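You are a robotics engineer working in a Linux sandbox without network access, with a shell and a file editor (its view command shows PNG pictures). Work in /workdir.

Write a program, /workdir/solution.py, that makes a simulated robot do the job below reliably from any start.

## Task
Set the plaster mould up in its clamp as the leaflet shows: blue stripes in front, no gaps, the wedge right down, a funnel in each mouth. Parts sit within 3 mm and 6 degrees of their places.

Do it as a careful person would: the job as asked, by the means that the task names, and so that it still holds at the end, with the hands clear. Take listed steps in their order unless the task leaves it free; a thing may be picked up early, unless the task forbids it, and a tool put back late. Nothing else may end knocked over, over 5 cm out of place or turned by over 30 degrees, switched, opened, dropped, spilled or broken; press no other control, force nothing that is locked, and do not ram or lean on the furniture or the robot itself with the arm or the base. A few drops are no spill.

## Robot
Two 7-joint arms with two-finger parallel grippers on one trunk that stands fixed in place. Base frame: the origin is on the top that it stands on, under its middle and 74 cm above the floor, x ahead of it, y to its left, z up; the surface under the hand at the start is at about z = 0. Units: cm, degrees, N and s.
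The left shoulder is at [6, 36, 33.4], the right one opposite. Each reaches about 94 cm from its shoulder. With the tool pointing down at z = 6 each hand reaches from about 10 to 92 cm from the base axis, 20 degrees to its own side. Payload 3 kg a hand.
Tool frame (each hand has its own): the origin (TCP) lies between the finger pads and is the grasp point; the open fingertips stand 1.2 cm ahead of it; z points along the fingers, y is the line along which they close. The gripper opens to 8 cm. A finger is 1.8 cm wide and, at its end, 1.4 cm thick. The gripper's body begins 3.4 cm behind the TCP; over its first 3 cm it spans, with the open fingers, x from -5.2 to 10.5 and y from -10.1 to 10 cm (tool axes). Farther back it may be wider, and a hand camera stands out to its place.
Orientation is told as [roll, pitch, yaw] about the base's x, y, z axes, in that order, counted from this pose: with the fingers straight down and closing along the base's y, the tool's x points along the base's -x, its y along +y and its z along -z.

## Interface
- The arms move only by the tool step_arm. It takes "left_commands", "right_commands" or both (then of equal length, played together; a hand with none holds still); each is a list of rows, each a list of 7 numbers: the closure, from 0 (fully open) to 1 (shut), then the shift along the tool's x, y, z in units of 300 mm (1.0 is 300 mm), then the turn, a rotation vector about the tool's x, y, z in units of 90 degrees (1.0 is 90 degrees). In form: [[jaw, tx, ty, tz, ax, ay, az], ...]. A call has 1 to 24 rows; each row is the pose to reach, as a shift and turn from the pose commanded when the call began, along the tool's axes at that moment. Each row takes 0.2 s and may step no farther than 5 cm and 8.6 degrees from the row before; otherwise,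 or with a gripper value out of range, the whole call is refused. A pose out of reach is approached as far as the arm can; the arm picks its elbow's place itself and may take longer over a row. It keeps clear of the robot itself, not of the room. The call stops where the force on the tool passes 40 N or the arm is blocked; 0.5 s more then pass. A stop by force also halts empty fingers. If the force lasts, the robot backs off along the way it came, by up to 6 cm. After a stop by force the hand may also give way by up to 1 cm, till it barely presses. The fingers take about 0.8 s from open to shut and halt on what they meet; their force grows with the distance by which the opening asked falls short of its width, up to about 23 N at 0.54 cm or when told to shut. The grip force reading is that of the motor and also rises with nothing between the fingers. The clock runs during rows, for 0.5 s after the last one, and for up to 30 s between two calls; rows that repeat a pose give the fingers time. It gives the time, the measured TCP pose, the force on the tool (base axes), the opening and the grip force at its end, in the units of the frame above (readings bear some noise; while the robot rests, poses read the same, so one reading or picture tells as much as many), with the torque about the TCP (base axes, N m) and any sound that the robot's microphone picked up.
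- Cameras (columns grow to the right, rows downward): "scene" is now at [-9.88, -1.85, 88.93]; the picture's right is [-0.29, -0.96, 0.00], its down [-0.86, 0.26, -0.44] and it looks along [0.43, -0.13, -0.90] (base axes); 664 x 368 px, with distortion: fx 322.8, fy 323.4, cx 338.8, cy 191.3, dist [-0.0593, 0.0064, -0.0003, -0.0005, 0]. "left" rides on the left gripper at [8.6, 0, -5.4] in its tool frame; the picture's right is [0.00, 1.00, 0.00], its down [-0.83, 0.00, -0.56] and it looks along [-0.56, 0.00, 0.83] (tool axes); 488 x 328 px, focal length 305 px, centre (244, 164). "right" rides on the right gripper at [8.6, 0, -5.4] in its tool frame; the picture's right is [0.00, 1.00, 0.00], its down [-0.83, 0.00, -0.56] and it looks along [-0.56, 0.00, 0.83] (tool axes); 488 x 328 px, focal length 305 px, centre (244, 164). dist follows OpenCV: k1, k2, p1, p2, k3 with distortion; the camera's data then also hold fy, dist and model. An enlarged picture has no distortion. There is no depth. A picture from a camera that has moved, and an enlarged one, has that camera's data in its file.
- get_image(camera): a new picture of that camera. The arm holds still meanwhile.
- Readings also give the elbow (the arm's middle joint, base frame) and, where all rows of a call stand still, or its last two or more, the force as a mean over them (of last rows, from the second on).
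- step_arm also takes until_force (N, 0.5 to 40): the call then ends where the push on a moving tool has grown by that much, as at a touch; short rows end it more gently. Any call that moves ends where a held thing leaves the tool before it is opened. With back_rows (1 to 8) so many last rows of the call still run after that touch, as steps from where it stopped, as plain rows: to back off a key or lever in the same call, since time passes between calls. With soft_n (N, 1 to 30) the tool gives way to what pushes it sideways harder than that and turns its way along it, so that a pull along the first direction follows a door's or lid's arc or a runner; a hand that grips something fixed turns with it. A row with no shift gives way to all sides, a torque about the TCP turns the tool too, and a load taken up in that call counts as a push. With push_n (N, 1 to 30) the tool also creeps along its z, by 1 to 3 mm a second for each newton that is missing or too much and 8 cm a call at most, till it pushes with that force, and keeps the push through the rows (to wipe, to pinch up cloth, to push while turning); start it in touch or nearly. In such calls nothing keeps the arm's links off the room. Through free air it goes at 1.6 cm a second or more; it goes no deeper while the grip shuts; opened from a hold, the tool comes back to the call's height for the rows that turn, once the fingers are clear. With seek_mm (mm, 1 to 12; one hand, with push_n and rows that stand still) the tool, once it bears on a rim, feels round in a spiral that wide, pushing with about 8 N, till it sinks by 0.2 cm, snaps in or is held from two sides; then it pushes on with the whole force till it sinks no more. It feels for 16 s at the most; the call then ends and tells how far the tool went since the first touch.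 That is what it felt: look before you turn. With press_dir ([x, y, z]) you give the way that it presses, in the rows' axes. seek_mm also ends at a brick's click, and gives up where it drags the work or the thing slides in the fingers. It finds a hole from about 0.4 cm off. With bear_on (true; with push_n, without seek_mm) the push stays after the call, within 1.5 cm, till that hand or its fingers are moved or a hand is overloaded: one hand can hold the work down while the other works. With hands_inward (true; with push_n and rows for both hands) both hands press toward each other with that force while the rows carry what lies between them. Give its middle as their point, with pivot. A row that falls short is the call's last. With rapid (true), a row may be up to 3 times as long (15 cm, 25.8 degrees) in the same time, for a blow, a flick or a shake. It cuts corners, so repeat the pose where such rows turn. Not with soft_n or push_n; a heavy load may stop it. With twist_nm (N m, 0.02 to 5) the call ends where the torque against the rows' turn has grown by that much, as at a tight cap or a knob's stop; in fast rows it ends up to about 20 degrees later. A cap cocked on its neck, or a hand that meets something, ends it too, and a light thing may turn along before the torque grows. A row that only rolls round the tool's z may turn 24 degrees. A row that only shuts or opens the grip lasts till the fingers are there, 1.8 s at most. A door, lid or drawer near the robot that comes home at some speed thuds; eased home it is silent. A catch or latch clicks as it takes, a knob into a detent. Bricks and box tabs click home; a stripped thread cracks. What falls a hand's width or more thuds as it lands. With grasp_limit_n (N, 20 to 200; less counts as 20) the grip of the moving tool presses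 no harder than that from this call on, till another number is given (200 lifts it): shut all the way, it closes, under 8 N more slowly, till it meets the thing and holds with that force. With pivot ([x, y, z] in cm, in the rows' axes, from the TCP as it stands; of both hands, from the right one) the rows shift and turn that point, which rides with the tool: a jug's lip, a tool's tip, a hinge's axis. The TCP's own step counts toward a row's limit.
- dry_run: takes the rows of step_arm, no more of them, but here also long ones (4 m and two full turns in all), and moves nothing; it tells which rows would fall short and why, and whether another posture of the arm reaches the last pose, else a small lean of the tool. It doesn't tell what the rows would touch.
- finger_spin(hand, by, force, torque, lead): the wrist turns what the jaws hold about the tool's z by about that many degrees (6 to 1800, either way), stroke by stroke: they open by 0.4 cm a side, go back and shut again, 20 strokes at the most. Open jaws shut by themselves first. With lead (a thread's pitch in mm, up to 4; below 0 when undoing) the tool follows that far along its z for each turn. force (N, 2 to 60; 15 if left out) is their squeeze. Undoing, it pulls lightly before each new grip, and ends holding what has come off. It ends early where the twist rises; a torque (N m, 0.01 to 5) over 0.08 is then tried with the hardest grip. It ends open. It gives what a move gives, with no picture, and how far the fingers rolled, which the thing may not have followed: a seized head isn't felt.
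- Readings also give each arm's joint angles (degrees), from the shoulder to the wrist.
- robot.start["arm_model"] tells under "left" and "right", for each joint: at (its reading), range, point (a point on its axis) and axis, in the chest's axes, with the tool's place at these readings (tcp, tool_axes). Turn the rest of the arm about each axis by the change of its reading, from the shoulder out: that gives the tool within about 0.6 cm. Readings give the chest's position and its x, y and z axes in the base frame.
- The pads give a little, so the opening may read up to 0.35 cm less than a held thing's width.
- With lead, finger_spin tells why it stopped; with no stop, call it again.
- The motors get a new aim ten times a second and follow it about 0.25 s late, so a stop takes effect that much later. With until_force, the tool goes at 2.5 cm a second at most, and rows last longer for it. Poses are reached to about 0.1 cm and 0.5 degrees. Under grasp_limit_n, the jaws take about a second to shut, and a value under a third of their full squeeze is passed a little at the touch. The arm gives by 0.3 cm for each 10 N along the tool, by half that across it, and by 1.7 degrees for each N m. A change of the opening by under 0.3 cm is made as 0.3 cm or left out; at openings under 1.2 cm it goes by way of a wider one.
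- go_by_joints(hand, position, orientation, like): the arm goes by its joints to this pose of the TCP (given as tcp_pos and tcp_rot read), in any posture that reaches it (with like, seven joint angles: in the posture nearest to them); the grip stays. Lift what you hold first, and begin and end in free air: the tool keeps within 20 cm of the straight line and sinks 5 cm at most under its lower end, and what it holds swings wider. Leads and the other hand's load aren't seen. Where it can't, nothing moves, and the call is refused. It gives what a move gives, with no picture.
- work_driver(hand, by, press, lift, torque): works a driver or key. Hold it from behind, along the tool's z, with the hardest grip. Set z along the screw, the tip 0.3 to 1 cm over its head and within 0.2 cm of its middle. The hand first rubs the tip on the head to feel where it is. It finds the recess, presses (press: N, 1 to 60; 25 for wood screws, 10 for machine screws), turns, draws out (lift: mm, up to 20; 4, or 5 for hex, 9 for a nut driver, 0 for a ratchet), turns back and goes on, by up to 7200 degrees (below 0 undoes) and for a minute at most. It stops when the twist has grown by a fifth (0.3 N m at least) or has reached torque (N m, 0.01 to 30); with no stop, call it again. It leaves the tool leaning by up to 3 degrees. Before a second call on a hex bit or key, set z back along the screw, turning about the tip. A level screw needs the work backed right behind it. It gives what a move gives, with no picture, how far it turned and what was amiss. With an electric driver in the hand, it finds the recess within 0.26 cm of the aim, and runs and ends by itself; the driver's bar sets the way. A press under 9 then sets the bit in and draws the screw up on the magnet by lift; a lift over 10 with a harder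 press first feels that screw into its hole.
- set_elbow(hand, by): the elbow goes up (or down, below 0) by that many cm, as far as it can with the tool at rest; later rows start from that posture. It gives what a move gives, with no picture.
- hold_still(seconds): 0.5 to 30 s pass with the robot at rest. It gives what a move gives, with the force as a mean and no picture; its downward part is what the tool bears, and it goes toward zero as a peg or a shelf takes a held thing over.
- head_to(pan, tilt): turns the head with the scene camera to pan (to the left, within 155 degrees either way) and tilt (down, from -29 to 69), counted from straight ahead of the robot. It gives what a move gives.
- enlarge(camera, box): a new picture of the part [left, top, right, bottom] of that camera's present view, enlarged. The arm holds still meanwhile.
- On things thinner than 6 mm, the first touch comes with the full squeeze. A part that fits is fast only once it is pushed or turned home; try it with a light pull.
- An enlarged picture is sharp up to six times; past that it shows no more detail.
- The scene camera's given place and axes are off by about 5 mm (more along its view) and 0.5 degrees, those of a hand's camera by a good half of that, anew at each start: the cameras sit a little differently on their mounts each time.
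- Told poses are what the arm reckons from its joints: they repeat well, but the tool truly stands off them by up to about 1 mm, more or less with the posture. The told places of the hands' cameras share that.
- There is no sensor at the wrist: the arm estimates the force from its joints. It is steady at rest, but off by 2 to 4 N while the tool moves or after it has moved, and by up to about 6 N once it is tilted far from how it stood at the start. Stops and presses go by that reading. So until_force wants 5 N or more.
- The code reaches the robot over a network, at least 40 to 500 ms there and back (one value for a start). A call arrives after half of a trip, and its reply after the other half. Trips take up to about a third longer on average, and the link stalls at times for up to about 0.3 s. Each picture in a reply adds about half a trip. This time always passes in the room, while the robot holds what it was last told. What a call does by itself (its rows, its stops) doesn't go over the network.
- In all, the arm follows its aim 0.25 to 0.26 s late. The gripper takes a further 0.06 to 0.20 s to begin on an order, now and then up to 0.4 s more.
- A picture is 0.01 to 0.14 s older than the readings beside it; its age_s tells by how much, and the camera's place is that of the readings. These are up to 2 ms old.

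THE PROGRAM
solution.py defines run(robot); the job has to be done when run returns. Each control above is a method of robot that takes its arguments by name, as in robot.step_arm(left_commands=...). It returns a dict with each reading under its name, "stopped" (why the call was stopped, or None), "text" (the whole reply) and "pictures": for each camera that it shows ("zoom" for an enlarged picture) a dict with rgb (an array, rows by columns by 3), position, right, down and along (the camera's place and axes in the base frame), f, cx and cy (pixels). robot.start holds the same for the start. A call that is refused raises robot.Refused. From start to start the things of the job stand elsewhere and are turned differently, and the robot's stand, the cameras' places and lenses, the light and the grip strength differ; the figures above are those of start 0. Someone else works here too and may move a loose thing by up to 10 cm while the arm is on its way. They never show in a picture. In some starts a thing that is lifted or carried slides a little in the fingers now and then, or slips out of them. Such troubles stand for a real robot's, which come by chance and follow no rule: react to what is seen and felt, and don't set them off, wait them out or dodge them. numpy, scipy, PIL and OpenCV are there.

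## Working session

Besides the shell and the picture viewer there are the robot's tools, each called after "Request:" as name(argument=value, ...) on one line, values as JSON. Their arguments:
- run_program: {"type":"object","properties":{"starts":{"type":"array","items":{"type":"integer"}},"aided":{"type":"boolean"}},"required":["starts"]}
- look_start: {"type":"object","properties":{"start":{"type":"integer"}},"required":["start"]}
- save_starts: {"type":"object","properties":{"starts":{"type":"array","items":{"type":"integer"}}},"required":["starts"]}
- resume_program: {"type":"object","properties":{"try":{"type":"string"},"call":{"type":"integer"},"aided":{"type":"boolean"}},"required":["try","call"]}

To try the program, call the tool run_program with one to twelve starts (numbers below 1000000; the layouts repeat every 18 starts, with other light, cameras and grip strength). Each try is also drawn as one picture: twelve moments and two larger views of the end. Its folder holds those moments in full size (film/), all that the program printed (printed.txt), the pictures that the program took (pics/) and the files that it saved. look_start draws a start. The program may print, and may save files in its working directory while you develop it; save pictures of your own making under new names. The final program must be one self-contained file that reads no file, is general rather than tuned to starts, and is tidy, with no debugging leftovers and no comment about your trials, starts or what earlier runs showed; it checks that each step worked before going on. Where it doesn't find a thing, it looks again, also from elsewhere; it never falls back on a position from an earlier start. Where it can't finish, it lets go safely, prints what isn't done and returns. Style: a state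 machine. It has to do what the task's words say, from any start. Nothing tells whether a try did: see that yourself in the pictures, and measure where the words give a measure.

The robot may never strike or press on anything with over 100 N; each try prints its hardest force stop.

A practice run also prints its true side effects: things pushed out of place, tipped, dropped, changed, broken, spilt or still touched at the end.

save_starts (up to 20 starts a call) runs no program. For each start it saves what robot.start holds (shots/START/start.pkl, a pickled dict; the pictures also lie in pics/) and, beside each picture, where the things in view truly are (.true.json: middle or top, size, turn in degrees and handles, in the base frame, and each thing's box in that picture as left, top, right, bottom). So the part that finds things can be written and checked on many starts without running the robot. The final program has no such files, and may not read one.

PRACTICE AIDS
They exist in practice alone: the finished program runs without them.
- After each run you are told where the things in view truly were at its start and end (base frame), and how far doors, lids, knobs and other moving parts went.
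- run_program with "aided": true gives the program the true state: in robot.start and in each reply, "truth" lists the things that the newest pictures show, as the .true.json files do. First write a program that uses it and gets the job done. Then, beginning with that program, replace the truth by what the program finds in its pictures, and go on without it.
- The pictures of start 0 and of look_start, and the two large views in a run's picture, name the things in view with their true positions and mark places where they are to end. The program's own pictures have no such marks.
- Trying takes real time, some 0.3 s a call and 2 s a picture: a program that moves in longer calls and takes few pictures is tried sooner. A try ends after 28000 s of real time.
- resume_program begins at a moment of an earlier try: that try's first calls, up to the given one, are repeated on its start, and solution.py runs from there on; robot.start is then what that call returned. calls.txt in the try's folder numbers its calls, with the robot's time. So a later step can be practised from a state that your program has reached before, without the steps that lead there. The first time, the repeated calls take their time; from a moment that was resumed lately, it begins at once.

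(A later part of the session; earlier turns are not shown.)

```bash
cd /workdir && ls && cat src/55_robot.py src/60_planning.py
```

```text
dev
ls_truth.py
pics
runs
shots
solution.py
src
start0
v
# ---------------------------------------------------------------- driving the robot

class Trouble(Exception):
    """Something did not go as planned."""


class Rig:
    """The robot with its latest readings."""

    def __init__(self, robot):
        self.robot, self.readings = robot, dict(robot.start)
        chest = frame_of_axes(self.readings["chest position"], self.readings["chest axes"])
        self.hands = [Hand(self, side, Chain(self.readings["arm_model"][side], chest)) for side in HANDS]
        self.head_eye = Eye()

    def call(self, control, **arguments):
        try:
            reply = getattr(self.robot, control)(**arguments)
        except self.robot.Refused as refusal:
            raise Trouble(f"{control} was refused: {refusal}") from None
        self.readings.update(reply)
        return reply

    def balls(self):
        return np.vstack([part for hand in self.hands
                          for part in (finger_balls(hand.pose, hand.width), arm_balls(hand.chain, hand.angles))])

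    def overview(self, pan):
        """A sharp picture of the table from the head, pasted together from enlargements."""
        self.call("head_to", pan=pan, tilt=62)
        self.call("hold_still", seconds=0.5)
        height, width = self.robot.start["pictures"]["scene"]["rgb"].shape[:2]
        boxes = [(0, 0, 1, 1)] + [(x, y, x + 0.32, y + 0.34) for x in (0.08, 0.34, 0.6) for y in (0.1, 0.38, 0.66)]
        pictures = [self.call("enlarge", camera="scene", box=box.tolist())["pictures"]["zoom"]
                    for box in np.multiply(boxes, (width, height) * 2).astype(int)]
        told = frame_of_axes(pictures[0]["position"], [pictures[0][axis] for axis in ("right", "down", "along")])
        return View(self.head_eye, told, pictures, self.balls())


class Hand:
    def __init__(self, rig, side, chain):
        self.rig, self.side, self.chain = rig, side, chain
        self.eye, self.closure, self.shunned = Eye(), 0.0, []

    @property
    def other(self):
        return next(hand for hand in self.rig.hands if hand is not self)

    def reading(self, name):
        return np.array(self.rig.readings[f"{self.side}_{name}"], float)

    @property
    def pose(self):
        rotation = Rotation.from_euler("xyz", self.reading("tcp_rot"), degrees=True).as_matrix()
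        return frame(self.reading("tcp_pos"), rotation @ TOOL_DOWN)

    @property
    def angles(self):
        return self.reading("joint angles")

    @property
    def width(self):
        return float(self.reading("gripper_width"))

    @property
    def gripping(self):
        return self.closure == 1 and self.width > 0.5

    def shuns(self, pose):
        """Whether the pose is like one that the arm could not get to."""
        return any(distance(pose, other) < 3 and angle_between(pose, other) < 12 for other in self.shunned)

    def rows(self, goal, speed):
        change = inverse(self.pose) @ goal
        shift, spin = change[:3, 3], rotation_vector(change[:3, :3])
        count = int(np.clip(np.ceil(max(np.linalg.norm(shift) / (0.2 * speed), np.linalg.norm(spin) / 5)), 1, 24))
        return {f"{self.side}_commands": [[self.closure, *(share * shift / 30).tolist(), *(share * spin / 90).tolist()]
                                          for share in np.arange(1, count + 1) / count]}

    def glide(self, goal, speed=8.0, **options):
        """Go straight towards the goal at the speed (cm/s); tells whether nothing stopped the move."""
        return not self.rig.call("step_arm", **self.rows(goal, speed), **options)["stopped"]

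    def reach(self, goal, speed=2.5, force=8):
        """Go straight towards the goal until something pushes back; tells whether the tool got there."""
        return self.glide(goal, speed, until_force=force) and distance(self.pose, goal) < 0.5

    def swing(self, angles):
        goal = self.chain.tool_pose(angles)
        orientation = Rotation.from_matrix(goal[:3, :3] @ TOOL_DOWN).as_euler("xyz", degrees=True)
        try:
            reply = self.rig.call("go_by_joints", hand=self.side, position=goal[:3, 3].tolist(),
                                  orientation=orientation.tolist(), like=angles.tolist())
        except Trouble:
            self.shunned.append(goal)
            raise
        if reply["stopped"] or distance(self.pose, goal) > 2:
            raise Trouble(f"the {self.side} arm was stopped on its way: {reply['stopped']}")

    def set_jaws(self, width):
        self.closure = float(np.clip(1 - width / FULLY_OPEN, 0, 1))
        self.rig.call("step_arm", **{f"{self.side}_commands": [[self.closure, 0, 0, 0, 0, 0, 0]] * 2})

    def look(self):
        self.rig.call("hold_still", seconds=0.5)
        picture = self.rig.call("get_image", camera=self.side)["pictures"][self.side]
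        return View(self.eye, self.pose @ HAND_CAMERA, [picture], self.rig.balls())
# ---------------------------------------------------------------- planning

HOVER, SLIDE, SAFE_GAP, TIGHT_GAP, STEEPEST = 9.0, 2.5, 1.5, 0.3, 62
COMFORT = np.array([20, 20, 20, 14, 20, 20, 20])


def awkwardness(poses):
    """Cost of tool poses by how far the fingers lean and their closing line slopes; infinite where it is too far."""
    lean = np.degrees(np.arccos(np.clip(-poses[..., 2, 2], -1, 1)))
    slope = np.degrees(np.arcsin(np.clip(np.abs(poses[..., 2, 1]), 0, 1)))
    return np.where((lean < STEEPEST) & (slope < 25), (lean / 30) ** 2 + (slope / 8) ** 2, np.inf)


@dataclass
class Grasps:
    """Ways to hold a thing: tool poses in its frame, its width there, how far the jaws open for it and how poor each is."""
    poses: np.ndarray
    widths: np.ndarray
    openings: np.ndarray
    costs: np.ndarray


def grasps_of(kind, *families):
    """Each family is a closing axis, a width, the play of the open jaws and grasp points with their costs."""
    rows = []
    for axis, width, play, points in families:
        for sign, angle in itertools.product((1, -1), range(0, 360, 5)):
            z = turn(unit(axis), angle) @ unit(np.cross(axis, np.cross(axis, EZ)))
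            rotation = np.transpose([np.cross(sign * unit(axis), z), sign * unit(axis), z])
            rows += [(frame(point, rotation), width, min(FULLY_OPEN, width + play), cost) for *point, cost in points]
    poses, widths, openings, costs = map(np.array, zip(*rows))
    free = hand_boxes(FULLY_OPEN).gap(poses, kind.boxes) > 0.65
    return Grasps(poses[free], widths[free], openings[free], costs[free])


def slab_grasps(kind, thickness, height):
    side = max(0.5, thickness / 2 - 1.1)
    levels = ((height - 2.1, 0.0), (height - 1.5, 0.3), (height - 0.9, 1.0), (height - 0.2, 2.5),
              (height / 2, 0.0), (2.1, 0.0), (1.2, 0.5))
    return grasps_of(kind, (EY, WIDTH, 2.0, [(x, 0, z, cost + abs(x)) for x in (-side, 0, side) for z, cost in levels]),
                     (EX, thickness, 2.0, [(0, y, z, cost + 2) for y in (-1.9, 1.9) for z, cost in levels]))


GRASPS = {
    KEYED_END: slab_grasps(KEYED_END, END, HEIGHT), SOCKETED_END: slab_grasps(SOCKETED_END, END, HEIGHT),
    MIDDLE_PIECE: slab_grasps(MIDDLE_PIECE, MIDDLE, HEIGHT), BLOCK: slab_grasps(BLOCK, PAD, 7.0),
    WEDGE: grasps_of(WEDGE, (EY, 4.4, 1.6, [((1.56 + z / 8) * (0.5 + share), 0, z, abs(z - 8.4) / 3 + 2 * abs(share))
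                                            for share in (-0.4, -0.2, 0, 0.2, 0.4) for z in (1.4, 3.0, 4.7, 6.5, 8.4, 9.3, 10.1)]),
                     (EX + WEDGE_SLANT, 2.3, 2.4, [(1.15, y, 5.8, 2 + abs(y)) for y in (-1, 0, 1)])),
    FUNNEL: grasps_of(FUNNEL, *((turn(EZ, yaw) @ EY, 3.5, 1.2, [(0, 0, 3.2, 0.0), (0, 0, 3.7, 0.4), (0, 0, 4.2, 2.0)])
                                for yaw in range(0, 180, 15))),
}


@dataclass
class Transfer:
    """How a hand takes a thing to a goal pose: the grasp, and the postures above the thing and above the goal."""
    hand: Hand
    thing: Thing
    grasp: np.ndarray
    width: float
    opening: float
    goal: np.ndarray
    above_thing: np.ndarray
    above_goal: np.ndarray
    cost: float
    final: bool = False


def cheapest(transfers, good_enough=2.5):
    best = None
    for transfer in filter(None, transfers):
        best = transfer if best is None or transfer.cost < best.cost else best
        if best.cost < good_enough:
            break
    return best


class Planner:
    """Finds grasps, postures and ways for one hand among the things as they stand."""

    def __init__(self, hand, other_angles, things, limits):
        self.hand, self.chain, self.estimates = hand, hand.chain, {}
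        self.other_arm = arm_balls(hand.other.chain, other_angles) + (0, 0, 0, SAFE_GAP)
        surroundings = [limits, hand_boxes(FULLY_OPEN).at(hand.other.chain.tool_pose(other_angles))]
        self.for_hand = Boxes.joined(surroundings + [thing.boxes.grown(2.5 * (thing.kind is ARM_BASE)) for thing in things])
        self.for_arm = Boxes.joined(surroundings + [
            thing.boxes for thing in things if np.linalg.norm(thing.pose[:2, 3] - self.chain.shoulder[:2]) > 1])

    def hand_gap(self, poses, boxes):
        to_other_arm = boxes.gap_to_points(apply(inverse(poses), self.other_arm[:, :3])) - self.other_arm[:, 3]
        return np.minimum(boxes.gap(poses, self.for_hand), to_other_arm.min(-1))

    def arm_gap(self, angles):
        balls = arm_balls(self.chain, angles)
        to_other_arm = np.linalg.norm(balls[..., None, :3] - self.other_arm[:, :3], axis=-1) - self.other_arm[:, 3]
        return (np.minimum(self.for_arm.gap_to_points(balls[..., :3]), to_other_arm.min(-1)) - balls[..., 3]).min(-1)

    def crowding(self, poses, openings, shifts):
        """Cost of tool poses by the room that the hand has there and at the shifts from there; infinite with too little."""
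        gaps = np.zeros(len(poses))
        for opening in np.unique(openings):
            chosen = openings == opening
            gaps[chosen] = np.min([self.hand_gap(shifted(poses[chosen], shift), hand_boxes(opening)) for shift in shifts], 0)
        return np.where(gaps > TIGHT_GAP, 2 * np.maximum(0, SAFE_GAP - gaps) ** 2, np.inf)

    def strain(self, angles):
        """How awkward postures are: twisted out of the arm's plane, or near the ends of the joints."""
        near_end = np.maximum(0, COMFORT - self.chain.slack(angles)) / 8
        return (angles[..., 2] / 60) ** 2 + (angles[..., 4] / 70) ** 2 + (near_end ** 2).sum(-1)

    def follow(self, angles, goal):
        """The posture in which the arm would end if its tool went straight to the goal, or None."""
        start = self.chain.tool_pose(angles)
        count = int(np.ceil(distance(start, goal) / 5 - 0.01))
        for pose in blend(start, goal, np.arange(1, count + 1) / count) if count else ():
            options = self.chain.postures(pose)
            if not len(options):
                return None
            nearest = options[np.argmin(np.linalg.norm(options - angles, axis=1) + 3 * self.strain(options))]
            if np.abs(nearest - angles).max() > 25 or self.chain.slack(nearest).min() < 3 or self.arm_gap(nearest) < 0:
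                return None
            angles = nearest
        return angles

    def above(self, pose, height=HOVER):
        """The cost and the posture of the easiest way to be above the pose and go straight down to it."""
        if self.hand.shuns(pose) or self.hand.shuns(raised(pose, height)):
            return np.inf, None
        options = self.chain.postures(pose)
        options = options[self.chain.slack(options).min(1) > 3]
        options = options[self.arm_gap(options) > 0.5] if len(options) else options
        costs = self.strain(options) + np.abs(options - self.hand.angles).max(1, initial=0) / 150
        for i in np.argsort(costs)[:12:4]:
            upper = self.follow(options[i], raised(pose, height))
            if upper is not None:
                return (costs[i] + self.strain(upper)) / 2, upper
        return np.inf, None

    def estimate(self, pose):
        """The cost of being above the pose, taken from a pose next to it where that is known."""
        key = (*np.rint(pose[:3, 3] / 3), *np.rint(pose[:3, 1:3].ravel() * 8))
        if key not in self.estimates:
            self.estimates[key] = self.above(pose)[0]
        return self.estimates[key]

    def transfer(self, thing, goals, lead, held=None):
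        """The best way to take the thing to one of the goals (pose, cost), coming down a lead beside it, or None."""
        grasps, upward = held or GRASPS[thing.kind], np.array([0, 2, 5, HOVER])[:, None] * EZ
        picks = thing.pose @ grasps.poses
        pick_costs = np.zeros(len(picks)) if held else grasps.costs + awkwardness(picks)
        usable = np.flatnonzero(np.isfinite(pick_costs))
        if not held:
            pick_costs[usable] += self.crowding(picks[usable], grasps.openings[usable], upward)
        goals = [(pose @ symmetry, cost) for pose, cost in goals for symmetry in symmetries(thing.kind)]
        poses, goal_costs = map(np.array, zip(*goals))
        leaning = frame(rotation=poses[:, None, :3, :3] @ grasps.poses[usable, :3, :3])
        totals = goal_costs[:, None] + pick_costs[usable] + awkwardness(leaning)
        order = np.argsort(totals, axis=None)[:min(4000, np.isfinite(totals).sum())]
        goal_of, grasp_of, totals = order // len(usable), usable[order % len(usable)], totals.ravel()[order]
        places = poses[goal_of] @ grasps.poses[grasp_of]
        totals += self.crowding(places, grasps.openings[grasp_of], [0 * lead, *(upward + lead)])
        totals += self.crowding(places, grasps.widths[grasp_of], [0 * lead, lead]) / 2
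        best, bound = None, np.inf
        for n in np.argsort(totals)[:np.isfinite(totals).sum()]:
            i, place = grasp_of[n], shifted(places[n], lead)
            rough = totals[n] + (0 if held or totals[n] >= bound else self.estimate(picks[i]))
            if rough < bound and rough + self.estimate(place) < bound:
                (pick_cost, start), (place_cost, end) = (0, None) if held else self.above(picks[i]), self.above(place, HOVER + SLIDE)
                if totals[n] + pick_cost + place_cost < bound:
                    bound = totals[n] + pick_cost + place_cost
                    best = Transfer(self.hand, thing, grasps.poses[i], grasps.widths[i], grasps.openings[i],
                                    poses[goal_of[n]], start, end, bound)
        return best

    def path(self, start, end):
        return start + np.linspace(0, 1, 3 + int(np.abs(end - start).max() / 2.5))[:, None] * (end - start)

    def route(self, goal, boxes):
        """Postures through which the arm swings to the goal without touching anything, or None."""
        def stations(angles, other):
            pose, towards = self.chain.tool_pose(np.array([angles, other]))
            higher = [self.follow(angles, raised(pose, height)) for height in (7, 16)]
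            ways = [[]] + [[posture] for posture in higher]
            if higher[0] is not None:
                across = (towards - pose)[:3, 3] * (1, 1, 0)
                ways += [[higher[0], self.follow(higher[0], shifted(pose, 7 * EZ + share * across))] for share in (0.5, 1)]
            bearing = np.sign(self.chain.axes[0, 2]) * angle_about(EZ, EX, pose[:3, 3] - self.chain.shoulder)
            aloft = np.array([np.clip(bearing, -90, 50), -15, 0, 115, 0, 80, angles[6]])
            return [way for way in ways + [[higher[0], aloft], [aloft]]
                    if not any(stop is None or self.hand.shuns(self.chain.tool_pose(stop)) for stop in way)]

        def length(stops):
            highest = self.chain.tool_pose(np.array(stops))[:, 2, 3].max()
            return sum(np.abs(b - a).max() + 15 for a, b in zip(stops, stops[1:])) + 5 * highest

        start = self.hand.angles
        ends = np.array([start, goal])
        hand_margin = min(SAFE_GAP, self.hand_gap(self.chain.tool_pose(ends), boxes).min() - 0.2)
        arm_margin = min(SAFE_GAP, self.arm_gap(ends).min() - 0.2)

        def free(a, b):
            path = self.path(a, b)
            return self.arm_gap(path).min() > arm_margin and self.hand_gap(self.chain.tool_pose(path), boxes).min() > hand_margin

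        if free(start, goal):
            return self.legs(start, goal)
        detours = itertools.product(stations(start, goal), stations(goal, start))
        for stops in sorted(([start, *up, *down[::-1], goal] for up, down in detours), key=length):
            if all(free(a, b) for a, b in zip(stops, stops[1:])):
                return [leg for a, b in zip(stops, stops[1:]) for leg in self.legs(a, b)]
        return None

    def legs(self, start, end):
        """A swing cut into parts on which the tool keeps near the straight line, as the robot asks."""
        points = self.chain.tool_pose(self.path(start, end))[:, :3, 3]
        line = np.linspace(points[0], points[-1], len(points))
        if np.linalg.norm(points - line, axis=1).max() < 12 and points[:, 2].min() > line[:, 2].min() - 3:
            return [end]
        return self.legs(start, (start + end) / 2) + self.legs((start + end) / 2, end)

    def stances(self, poses, costs, height):
        """Of the tool poses, those that the hand can come down to from the height, each with its posture there, the best first."""
        ways = [(cost + strain, pose, posture) for pose, cost in zip(poses, costs) if np.isfinite(cost)
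                for strain, posture in [self.above(pose, height)] if posture is not None]
        return [way[1:] for way in sorted(ways, key=lambda way: way[0])]

    def viewpoints(self, target, sights):
        """Postures that aim the hand's camera at the target from the sights (bearing, elevation, range, cost), the best first."""
        bearing, elevation, reach, costs = np.transpose(sights)
        level = turn(EZ, bearing) @ EX
        along = -(np.cos(np.radians(elevation))[:, None] * level + np.sin(np.radians(elevation))[:, None] * EZ)
        right = np.cross(level, EZ)
        cameras = frame(target - reach[:, None] * along, np.stack([right, np.cross(along, right), along], -1))
        poses = cameras @ inverse(HAND_CAMERA)
        free = self.hand_gap(poses, hand_boxes(FULLY_OPEN)) > SAFE_GAP + 0.5
        return [posture for _, posture in self.stances(poses, np.where(free, costs, np.inf), 0)]

    def pushes(self, point):
        """Poses and postures from which the shut fingers can press down on the point, the best first."""
        rotations = [turn(EZ, yaw) @ turn(EY, lean) @ TOOL_DOWN for yaw in range(0, 360, 30) for lean in (0, -18, 18, -35, 35)]
        poses = frame(point, rotations) @ frame(-FINGERTIP * EZ)
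        costs = 3 * awkwardness(poses) + self.crowding(poses, np.zeros(len(poses)), np.array([0, 2, 5, HOVER])[:, None] * EZ)
        return self.stances(poses, costs, HOVER)
```

```bash
cd /workdir && cat src/65_bench.py src/70_job.py
```

```text
# ---------------------------------------------------------------- the leaflet's steps and what stands on the table

@dataclass(eq=False)
class Step:
    """How one part goes into the clamp."""
    kind: Kind
    place: np.ndarray                  # in the clamp's frame
    lead: float = 0.8                  # it comes down this far to the right of its place,
    slant: float = 0.0                 # and this much farther for each cm of height
    play: float = 0.45                 # how far above its aim it may come to a stop
    drops: tuple = ((0.0, 0.0),)       # heights at which it may be let go, with their costs


MOULD = 2 * END + 3 * MIDDLE
STEPS = [
    Step(KEYED_END, frame((END / 2, 0, FLOOR))),
    *(Step(MIDDLE_PIECE, frame((END + (i + 0.5) * MIDDLE, 0, FLOOR))) for i in range(3)),
    Step(SOCKETED_END, frame((MOULD - END / 2, 0, FLOOR))),
    Step(BLOCK, frame((MOULD + PAD / 2, 0, FLOOR))),
    Step(WEDGE, frame((MOULD + PAD, 0, FLOOR)), lead=0.1, slant=0.06, play=1.5, drops=((1.2, 0.0), (2.5, 0.5), (4.0, 1.0))),
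    *(Step(FUNNEL, frame((END + i * MIDDLE, 0, FLOOR + HEIGHT - FUNNEL_SPOUT[-1][1])), lead=0.0) for i in range(4)),
]
# The ways up in which a part may be put aside to be taken anew, with their costs.
RESTS = {**{kind: ((EZ, 0), (EX, 12), (-EX, 12)) for kind in MOULD_KINDS}, BLOCK: ((EZ, 0), (EX, 12)),
         WEDGE: ((-WEDGE_SLANT, 0), (EX, 0)), FUNNEL: ((FUNNEL_SIDE, 0), ((1, 0, -0.25), 12))}
CLUTTER = Thing(plain_kind("unknown things", "", [brick(-5, 75, -150, 150, 0, 11.5)], spacing=50), frame())


def family(kind):
    """The two mould ends cannot be told apart from afar."""
    return KEYED_END if kind in ENDS else kind


class Bench:
    """What is known to stand on the table."""

    def __init__(self, rig):
        self.body = [Thing(MAST, frame()), *(Thing(ARM_BASE, frame((*hand.chain.shoulder[:2], 0))) for hand in rig.hands)]
        self.clamp, self.props, self.loose, self.done, self.surveyed = None, [], [], [], False

    def placed(self, step):
        return Thing(step.kind, self.clamp.pose @ step.place)

    def assembly(self):
        return [self.clamp, *map(self.placed, self.done)] if self.clamp else []

    def things(self, but=None):
        return [thing for thing in self.body + self.assembly() + self.props + self.loose if thing is not but]

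    def steps_left(self):
        return [step for step in STEPS if step not in self.done]

    def missing(self):
        needed = Counter(family(step.kind) for step in self.steps_left())
        return list((needed - Counter(family(thing.kind) for thing in self.loose)).elements())

    def area(self):
        return np.array([TABLE[0], self.clamp.centre[1] + np.array([-55, 55])])

    def planner(self, hand, but=None, other_angles=ASIDE):
        """A planner that keeps off the table, the wall, the neighbouring workplaces and all things but one."""
        limits = [(-5, 150, -150, 150, -5, 0)]
        if self.clamp:
            x, y, _ = self.clamp.centre
            limits += [(x + 33, 150, -150, 150, 0, 150), (-5, 150, y + 60, 200, 0, 20), (-5, 150, -200, y - 60, 0, 20)]
        return Planner(hand, other_angles, self.things(but) + [CLUTTER] * (not self.surveyed), Boxes.spanning(*limits))

    def take_stock(self, views):
        """Forget what the pictures no longer show, and find in them what is missing."""
        for things in (self.props, self.loose):
            things[:] = [thing for thing in things if agreement(thing, views, self.things(but=thing)) > 0.5]
        for step in self.steps_left()[:1]:
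            if family(step.kind) in self.missing():
                self.loose += self.fallen_in(step, views)
        for things, kinds in ((self.props, [LEAFLET]), (self.loose, self.missing()), (self.props, [STAND])):
            wanted = [kind for kind in kinds if all(prop.kind is not kind for prop in self.props)]
            things += discover(views, wanted, self.area(), self.things())

    def fallen_in(self, step, views):
        """The step's part, if it stands in the clamp at or next to its place."""
        cover = self.things()
        starts = [Thing(step.kind, self.placed(step).pose @ frame((x, 0, z))) for x in (0, step.lead) for z in (0, 0.8)]
        fits = [fit(start, views, cover, ANY_WAY) for start in starts]
        score, best = max(((agreement(thing, views, cover), thing) for thing in fits), key=lambda pair: pair[0])
        return [best] if score > 0.6 and not overlap(best, cover) else []

    def refine(self, views, but):
        """Correct the places of the things that close pictures show well."""
        for thing in self.props + self.loose:
            cover = self.things(but=thing)
            if thing is not but and thing.kind is not LEAFLET and any(view.shows(thing.centre) for view in views):
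                better = fit(thing, views, cover)
                if agreement(better, views, cover, enough=1.0) > 0.7:
                    thing.pose = better.pose

    def align_assembly(self, views):
        """Correct the clamp's place, with all that is in it, to how the pictures show it."""
        cover = self.body + self.props + self.loose
        motion = alignment(self.assembly(), views, cover, NUDGED, (0.4, 0.25, 0.15))
        self.clamp.pose = shifted(self.clamp.pose, apply(motion, self.clamp.centre) - self.clamp.centre)

    def amiss(self, views):
        """The steps whose parts the pictures show out of place or without their stripe."""
        self.align_assembly(views)
        parts = self.assembly()

        def sound(part):
            cover = [thing for thing in self.body + self.props + parts if thing is not part]
            found = fit(part, views, cover, ANY_WAY, (0.4, 0.25, 0.15))
            striped = part.kind not in MOULD_KINDS or sum(stripe_shows(part, view, cover) for view in views) >= 0
            return striped and in_place(found, part, views[0]) and agreement(found, views, cover) > 0.35

        return [step for step, part in zip(self.done, parts[1:]) if not sound(part)]

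    def free_rests(self, thing, hand, count=5):
        """Poses, with costs, in which the hand could put the thing aside on the table."""
        x, y, _ = self.clamp.centre
        spots = np.stack(np.meshgrid(np.arange(12, x + 8, 2), np.arange(y - 32, y + 33, 2), [0.0]), -1).reshape(-1, 3)
        room = Boxes.joined(other.boxes for other in self.things(but=thing)).gap_to_points(spots + EZ)
        reach = np.linalg.norm(spots[:, :2] - hand.chain.shoulder[:2], axis=1)
        costs = np.maximum(0, 12 - room) / 2 + np.maximum(0, np.abs(reach - 52) - 14) / 3 + np.maximum(0, 22 - spots[:, 0]) / 3
        chosen = []
        for i in np.argsort(costs):
            if room[i] > thing.kind.shape.radius + 0.5 and all(np.linalg.norm(spots[i] - spots[j]) > 8 for j in chosen):
                chosen.append(i)
        return [(frame(spots[i], turn(EZ, yaw)) @ resting(thing.kind, up), costs[i] + cost)
                for i in chosen[:count] for yaw in range(0, 360, 45) for up, cost in RESTS[thing.kind]]

    def to_place(self, hand, thing, step, held=None):
        """A transfer of the thing into the clamp, or None; held is the grasp if the hand has the thing already."""
        goals = [(raised(self.placed(step).pose, height), cost) for height, cost in step.drops]
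        transfer = self.planner(hand, but=thing).transfer(thing, goals, step.lead * self.clamp.pose[:3, 0], held)
        return transfer and replace(transfer, final=True)

    def to_rest(self, hand, thing, held=None):
        """Transfers that put the thing aside in different ways, the easiest first."""
        planner, rests = self.planner(hand, but=thing), self.free_rests(thing, hand)
        while rests and (plan := planner.transfer(thing, rests, np.zeros(3), held)):
            yield plan
            rests = [(pose, cost) for pose, cost in rests if distance(pose, plan.goal) > 7 or all(
                angle_between(pose @ symmetry, plan.goal) > 60 for symmetry in symmetries(thing.kind))]

    def onward(self, move, step, regrip):
        """The way on for a thing that is held otherwise than planned: to its goal, or else aside to be taken anew."""
        hand, thing = move.hand, move.thing
        held = Grasps(*(np.array([value]) for value in (move.grasp, move.width, move.opening, 0.0)))
        if move.final:
            same = None if regrip else self.to_place(hand, thing, step, held)
        else:
            same = self.planner(hand, but=thing).transfer(thing, [(move.goal, 0)], np.zeros(3), held)
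        return same or next(self.to_rest(hand, thing, held), None)

    def plan(self, hands, things, step):
        """The next transfer for the step: one of the things into the clamp, or else a part aside so that this can follow."""
        def direct():
            return cheapest(self.to_place(hand, thing, step) for thing in things for hand in hands)

        def helps(move):
            now, move.thing.pose = move.thing.pose, move.goal
            helpful = direct() is not None
            move.thing.pose = now
            return helpful

        def hinders(other):
            self.loose.remove(other)
            freed = direct() or not asides and any(next(self.to_rest(hand, thing), None) for thing in things for hand in hands)
            self.loose.append(other)
            return freed

        def moves(thing):
            return sorted((move for hand in hands for move in itertools.islice(self.to_rest(hand, thing), 4)), key=lambda m: m.cost)

        if found := direct():
            return found
        asides = [move for thing in things for move in moves(thing)]
        if found := next(filter(helps, asides), None):
            return found
        sites = np.array([thing.centre for thing in (*things, self.placed(step))])
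        for other in [other for other in self.loose if other not in things and other.boxes.gap_to_points(sites).min() < 13]:
            if hinders(other) and (clearings := [move for move in moves(other) if distance(move.goal, other.pose) > 8]):
                return next(filter(helps, clearings), clearings[0])
        return cheapest(asides)
# ---------------------------------------------------------------- the job as a state machine

MOST_TROUBLES, MOST_MOVES = 30, 40
CLEAR, PRESS = 18.0, 28
CALIBRATION_SIGHTS = ((0, 85, 42), (100, 60, 27), (180, 55, 28), (260, 60, 27))
SEARCHES = (((-10, 24), (-10, 0), (-10, -24)), ((-22, -36), (0, -30), (-22, 0), (0, 30), (-22, 36)))


def sights_near(bearing, elevation, reach):
    return [(bearing + b, min(90, elevation + e), reach + r, abs(b) / 20 + e / 10 + r / 6)
            for b in (0, -20, 20, -40, 40) for e in (0, 10, 20) for r in (0, 6)]


class Job:
    """Each state is a method that does its part, checks it and returns the next state."""

    def __init__(self, robot):
        self.rig = Rig(robot)
        self.bench = Bench(self.rig)
        self.step = self.move = self.first_grasp = None
        self.holding, self.examined, self.fresh_views = False, set(), []
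        self.troubles = self.moves = self.setbacks = 0

    def run(self):
        state = self.survey
        while state:
            try:
                state = state()
            except Trouble as trouble:
                print(f"Trouble: {trouble}.")
                self.troubles += 1
                state = self.recover if self.troubles <= MOST_TROUBLES else self.give_up

    # ---- getting about and looking

    def swing(self, hand, posture):
        """Take the hand, with what it holds, to the posture on a free way."""
        boxes, held = hand_boxes(hand.width), self.move.thing if self.holding and hand is self.move.hand else None
        if held:
            in_jaws = inverse(self.move.grasp)
            boxes = Boxes.joined([boxes, held.kind.boxes.at(in_jaws), held.kind.boxes.at(shifted(in_jaws, SLIDE * EZ))])
        if np.abs(hand.angles - posture).max() > 1:
            stops = self.bench.planner(hand, held, hand.other.angles).route(posture, boxes)
            if stops is None:
                raise Trouble(f"there is no free way for the {hand.side} arm")
            for stop in stops:
                hand.swing(stop)

    def park(self, hand):
        if distance(hand.pose, hand.chain.tool_pose(ASIDE)) > 3:
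            self.swing(hand, ASIDE)

    def view_of(self, hand, target, sights):
        """A picture of the target from the best of the sights that the hand can get to, or None."""
        self.park(hand.other)
        for posture in self.bench.planner(hand).viewpoints(target, sights)[:3]:
            with suppress(Trouble):
                self.swing(hand, posture)
                return hand.look()
        return None

    def calibrate(self, hand):
        """Learn how the hand's camera sits, from pictures of the clamp on all sides."""
        if hand.eye.calibrated:
            return
        bench, veer = self.bench, 25 * (self.troubles % 3)
        sights = [sights_near(bearing + veer, *rest) for bearing, *rest in CALIBRATION_SIGHTS]
        views = list(filter(None, (self.view_of(hand, bench.clamp.centre, choice) for choice in sights)))
        clamp, score = calibrate_on(bench.clamp, hand.eye, views, bench.things(but=bench.clamp)) if len(views) > 1 else (None, 0)
        if score < 0.68:
            raise Trouble(f"the {hand.side} camera does not make out the clamp")
        bench.clamp.pose, hand.eye.calibrated = clamp.pose, True

    def handier(self, point):
        """Both hands, first the one for which the point lies at the easier distance."""
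        return sorted(self.rig.hands, key=lambda hand: abs(np.linalg.norm(point[:2] - hand.chain.shoulder[:2]) - 42))

    def find_clamp(self):
        for pan in self.rig.robot.start["head pan, tilt"][0] + np.array([0, -35, 35]):
            overview = self.rig.overview(pan)
            for self.bench.clamp in discover([overview], [CLAMP], TABLE, self.bench.things()):
                self.bench.props = discover([overview], [LEAFLET], self.bench.area(), self.bench.things())
                return overview
        raise Trouble("the clamp is not to be seen")

    # ---- holding things

    def check_hold(self):
        """See how the thing now sits in the jaws; returns the picture."""
        move, hand, thing = self.move, self.move.hand, self.move.thing
        view, before = hand.look(), move.grasp
        if not hand.gripping:
            raise Trouble(f"the {thing.kind.name} slipped from the jaws")
        thing.pose = hand.pose @ inverse(before)
        thing.pose = held_pose(thing, view, hand.pose, self.bench.things(but=thing))
        move.grasp = inverse(thing.pose) @ hand.pose
        if distance(move.grasp, before) > 0.6 or angle_between(move.grasp, before) > 6:
            raise Trouble(f"the {thing.kind.name} slid in the jaws")
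        return view

    def let_go(self):
        move, hand = self.move, self.move.hand
        hand.set_jaws(move.opening)
        move.thing.pose, self.holding = move.goal, False
        hand.glide(raised(hand.pose, HOVER))

    def clear_hands(self):
        """Raise both hands above the things; a thing that was lost is forgotten, one that is stuck is let go."""
        if self.holding and not self.move.hand.gripping:
            self.holding = False
            self.bench.loose.remove(self.move.thing)
        for hand in self.rig.hands:
            if hand.gripping and not self.holding:
                hand.set_jaws(self.move.opening)
            if hand.pose[2, 3] < CLEAR:
                hand.reach(raised(hand.pose, CLEAR - hand.pose[2, 3]), force=15)
            if not hand.gripping:
                hand.set_jaws(FULLY_OPEN)

    # ---- states

    def survey(self):
        """Find the clamp and all loose things, from the head and then from above with the hands."""
        bench, self.bench.surveyed = self.bench, False
        for hand in self.rig.hands:
            self.swing(hand, LOOKOUT)
        overview = self.rig.overview(angle_about(EZ, EX, bench.clamp.centre + 10 * EX)) if bench.clamp else self.find_clamp()
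        views, self.fresh_views = [overview, *self.fresh_views], []
        for offsets in SEARCHES:
            for x, y in offsets:
                target = bench.clamp.centre * (1, 1, 0) + (x, y, 2)
                hand = self.handier(target)[0]
                self.calibrate(hand)
                views += filter(None, [self.view_of(hand, target, [(b, e, 42, (90 - e) / 10) for b in range(0, 360, 45) for e in (75, 88)])])
            if not overview.eye.calibrated:
                fit(bench.clamp, [overview], bench.body, FIXED, (1.6, 1.2, 0.8, 0.5, 0.3, 0.15), eye=overview.eye)
                overview.eye.calibrated = True
            bench.take_stock(views)
            if not bench.missing():
                break
        bench.surveyed = True
        return self.choose

    def choose(self):
        """Plan the next transfer; a thing is examined before it is taken."""
        bench = self.bench
        if not bench.steps_left():
            return self.inspect
        self.step = step = bench.steps_left()[0]
        things = [thing for thing in bench.loose if thing.kind is step.kind or (
            family(thing.kind) is family(step.kind) and thing not in self.examined)]
        if not things:
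            raise Trouble(f"no {step.kind.name} is to be seen")
        self.move = bench.plan(self.rig.hands, things, step)
        if self.move is None:
            raise Trouble(f"there is no way to take the {step.kind.name}")
        return self.approach if self.move.thing in self.examined else self.examine

    def examine(self):
        """Look at the thing from close by until its place and its way round are certain."""
        thing, bench, views, bearings = self.move.thing, self.bench, [], []
        for hand in (self.move.hand,) * 4 + (self.move.hand.other,) * 2:
            self.calibrate(hand)
            cover = bench.things(but=thing)
            view = self.view_of(hand, thing.centre, close_sights(thing, cover, views))
            if view is None:
                continue
            views.append(view)
            self.fresh_views = views
            if len(views) == 1:
                thing.pose = relocate(thing, view, cover).pose
            found, margin = identify(fit(thing, views, cover, ANY_WAY), views, cover)
            if agreement(found, views, cover) < 0.55:
                bench.loose.remove(thing)
                raise Trouble(f"the {thing.kind.name} is not where it was seen")
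            thing.kind, thing.pose = found.kind, settled(found)
            if len(views) > 1 and margin > 3.5:
                bench.refine(views, but=thing)
                self.examined.add(thing)
                self.fresh_views = []
                return self.choose
        raise Trouble(f"the pictures do not show which way round the {thing.kind.name} is")

    def approach(self):
        """Bring the open jaws round the thing, looking on the way whether it is still there."""
        move, hand, thing = self.move, self.move.hand, self.move.thing
        self.moves += 1
        if self.moves > MOST_MOVES:
            return self.give_up
        self.calibrate(hand)
        self.park(hand.other)
        self.swing(hand, move.above_thing)
        hand.set_jaws(move.opening)
        self.examined.discard(thing)
        for height, limit in ((HOVER, 1.0), (0.0, 0.5)):
            if not hand.reach(raised(thing.pose @ move.grasp, height)):
                hand.shunned.append(thing.pose @ move.grasp)
                raise Trouble(f"the hand met something on its way to the {thing.kind.name}")
            view, cover = hand.look(), self.bench.things(but=thing)
            found = fit(thing, [view], cover, UNTURNED, (0.6, 0.4, 0.2))
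            if agreement(found, [view], cover, enough=0.2) < 0.45 or mismatch(found, thing) > limit:
                self.fresh_views = [view]
                raise Trouble(f"the {thing.kind.name} has been moved")
            thing.pose = found.pose
        hand.reach(thing.pose @ move.grasp)
        return self.grip

    def grip(self):
        """Shut the jaws on the thing and lift it."""
        move, hand, bench = self.move, self.move.hand, self.bench
        hand.set_jaws(0)
        if abs(hand.width - move.width) > 0.6:
            raise Trouble(f"the jaws did not close on the {move.thing.kind.name}")
        if move.thing.kind in MOULD_KINDS and mismatch(move.thing, bench.placed(self.step)) < 1:
            hand.reach(shifted(hand.pose, self.step.lead * bench.clamp.pose[:3, 0]), speed=1.0)
        lifted = hand.reach(raised(hand.pose, 2.5), force=15)
        if hand.gripping and not lifted:
            raise Trouble(f"the {move.thing.kind.name} does not come free")
        self.holding, self.first_grasp, self.setbacks = True, move.grasp, 0
        hand.glide(raised(hand.pose, HOVER - 2.5))
        return self.carry

    def carry(self):
        self.check_hold()
        self.swing(self.move.hand, self.move.above_goal)
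        return self.lower if self.move.final else self.put_aside

    def put_aside(self):
        """Set the thing down on the table, to be taken in another way or to be out of the way."""
        move, hand = self.move, self.move.hand
        for height in (HOVER, 2.0):
            self.check_hold()
            if not hand.reach(raised(move.goal @ move.grasp, height)):
                raise Trouble(f"the {move.thing.kind.name} met something on its way down")
        hand.reach(raised(move.goal @ move.grasp, -0.4), speed=0.8, force=6)
        self.let_go()
        return self.examine

    def lower(self):
        """Bring the part down into the clamp a little beside its place, aiming anew on the way."""
        move, hand, bench, step = self.move, self.move.hand, self.bench, self.step
        in_clamp = inverse(bench.clamp.pose) @ move.goal

        def aim(height):
            lead = step.lead + step.slant * (height + in_clamp[2, 3] - step.place[2, 3])
            return bench.clamp.pose @ shifted(in_clamp, (lead, 0, height)) @ move.grasp

        for height, speed in ((HOVER, 2.5), (2.3, 2.5), (-0.5, 0.8)):
            bench.align_assembly([self.check_hold()])
            hand.reach(aim(hand.pose[2, 3] - aim(0)[2, 3]))
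            hand.reach(aim(height), speed)
            if not hand.gripping or hand.pose[2, 3] > aim(max(height, 0))[2, 3] + step.play:
                raise Trouble(f"the {step.kind.name} does not go down into its place")
        return self.release if step.kind in (WEDGE, FUNNEL) else self.slide

    def slide(self):
        """Push the part to the left until it bears on its neighbour."""
        hand, left = self.move.hand, -self.bench.clamp.pose[:3, 0]
        hand.reach(shifted(hand.pose, (self.step.lead + 0.6) * left), speed=0.4, force=12)
        return self.release

    def release(self):
        self.let_go()
        return self.press if self.step.kind is WEDGE else self.verify

    def press(self):
        """Push the wedge right down with the shut fingers."""
        bench, wedge = self.bench, self.move.thing
        top = apply(bench.placed(self.step).pose, np.insert(np.mean(WEDGE_PROFILE[2:], 0), 1, 0))
        for hand in (self.move.hand, self.move.hand.other):
            for pose, posture in bench.planner(hand, but=wedge).pushes(top)[:1]:
                self.calibrate(hand)
                self.park(hand.other)
                self.swing(hand, posture)
                hand.set_jaws(0)
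                hand.reach(raised(pose, 2.5))
                hand.reach(raised(pose, -1.5), speed=0.6, force=PRESS)
                hand.glide(raised(pose, HOVER))
                hand.set_jaws(FULLY_OPEN)
                self.move.hand = hand
                return self.verify
        raise Trouble("the top of the wedge is out of reach")

    def verify(self):
        """Measure where the part has come to sit."""
        bench, thing, step = self.bench, self.move.thing, self.step
        view, cover = self.move.hand.look(), bench.things(but=thing)
        bench.align_assembly([view])
        thing.pose = fit(bench.placed(step), [view], cover, ANY_WAY).pose
        if not in_place(thing, bench.placed(step), view) or agreement(thing, [view], cover) < 0.4:
            self.fresh_views = [view]
            raise Trouble(f"the {step.kind.name} does not sit in its place")
        bench.loose.remove(thing)
        bench.done.append(step)
        return self.choose

    def inspect(self):
        """Look the whole mould over from the front; a funnel or the wedge that is amiss is set again."""
        bench = self.bench
        target = apply(bench.clamp.pose, (MOULD / 2 + 1.5, 0, 6))
        hand, front = self.handier(target)[0], heading(bench.clamp.pose) - 90
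        self.calibrate(hand)
        views = list(filter(None, (self.view_of(hand, target, sights_near(front + aside, 40, 28)) for aside in (-25, 25))))
        amiss = bench.amiss(views)
        if not amiss:
            return self.finish
        bench.done = [step for step in bench.done if step not in amiss]
        if any(step.kind not in (WEDGE, FUNNEL) for step in amiss):
            return self.give_up
        self.fresh_views = views
        raise Trouble(f"the {amiss[0].kind.name} no longer sits in its place")

    def recover(self):
        """Get the hands clear; go on with what they still hold, or else from a new survey."""
        self.rig.call("hold_still", seconds=1.0)
        self.clear_hands()
        return self.replan if self.holding else self.survey

    def replan(self):
        """Find a new way for the held thing; a heavy one that has slid far, or one that will not go in, is taken anew."""
        move = self.move
        self.setbacks += 1
        if self.setbacks > 3:
            move.hand.shunned.append(move.goal @ move.grasp)
        regrip = self.setbacks > 3 or (move.thing.kind in MOULD_KINDS and distance(move.grasp, self.first_grasp) > 1.2)
        self.move = self.bench.onward(move, self.step, regrip) or move
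        return self.carry

    def finish(self):
        for hand in self.rig.hands:
            with suppress(Trouble):
                self.park(hand)

    def give_up(self):
        """Set down what is held, draw back and tell what is left."""
        with suppress(Trouble):
            if self.holding:
                hand = self.move.hand
                self.move = self.bench.onward(replace(self.move, final=True), self.step, regrip=True) or self.move
                with suppress(Trouble):
                    self.swing(hand, self.move.above_goal)
                hand.reach(raised(hand.pose, -hand.pose[2, 3]), force=6)
                self.let_go()
            self.clear_hands()
        print("Not done:", ", ".join(step.kind.name for step in self.bench.steps_left()) or "the last inspection")
        return self.finish


def run(robot):
    Job(robot).run()
```

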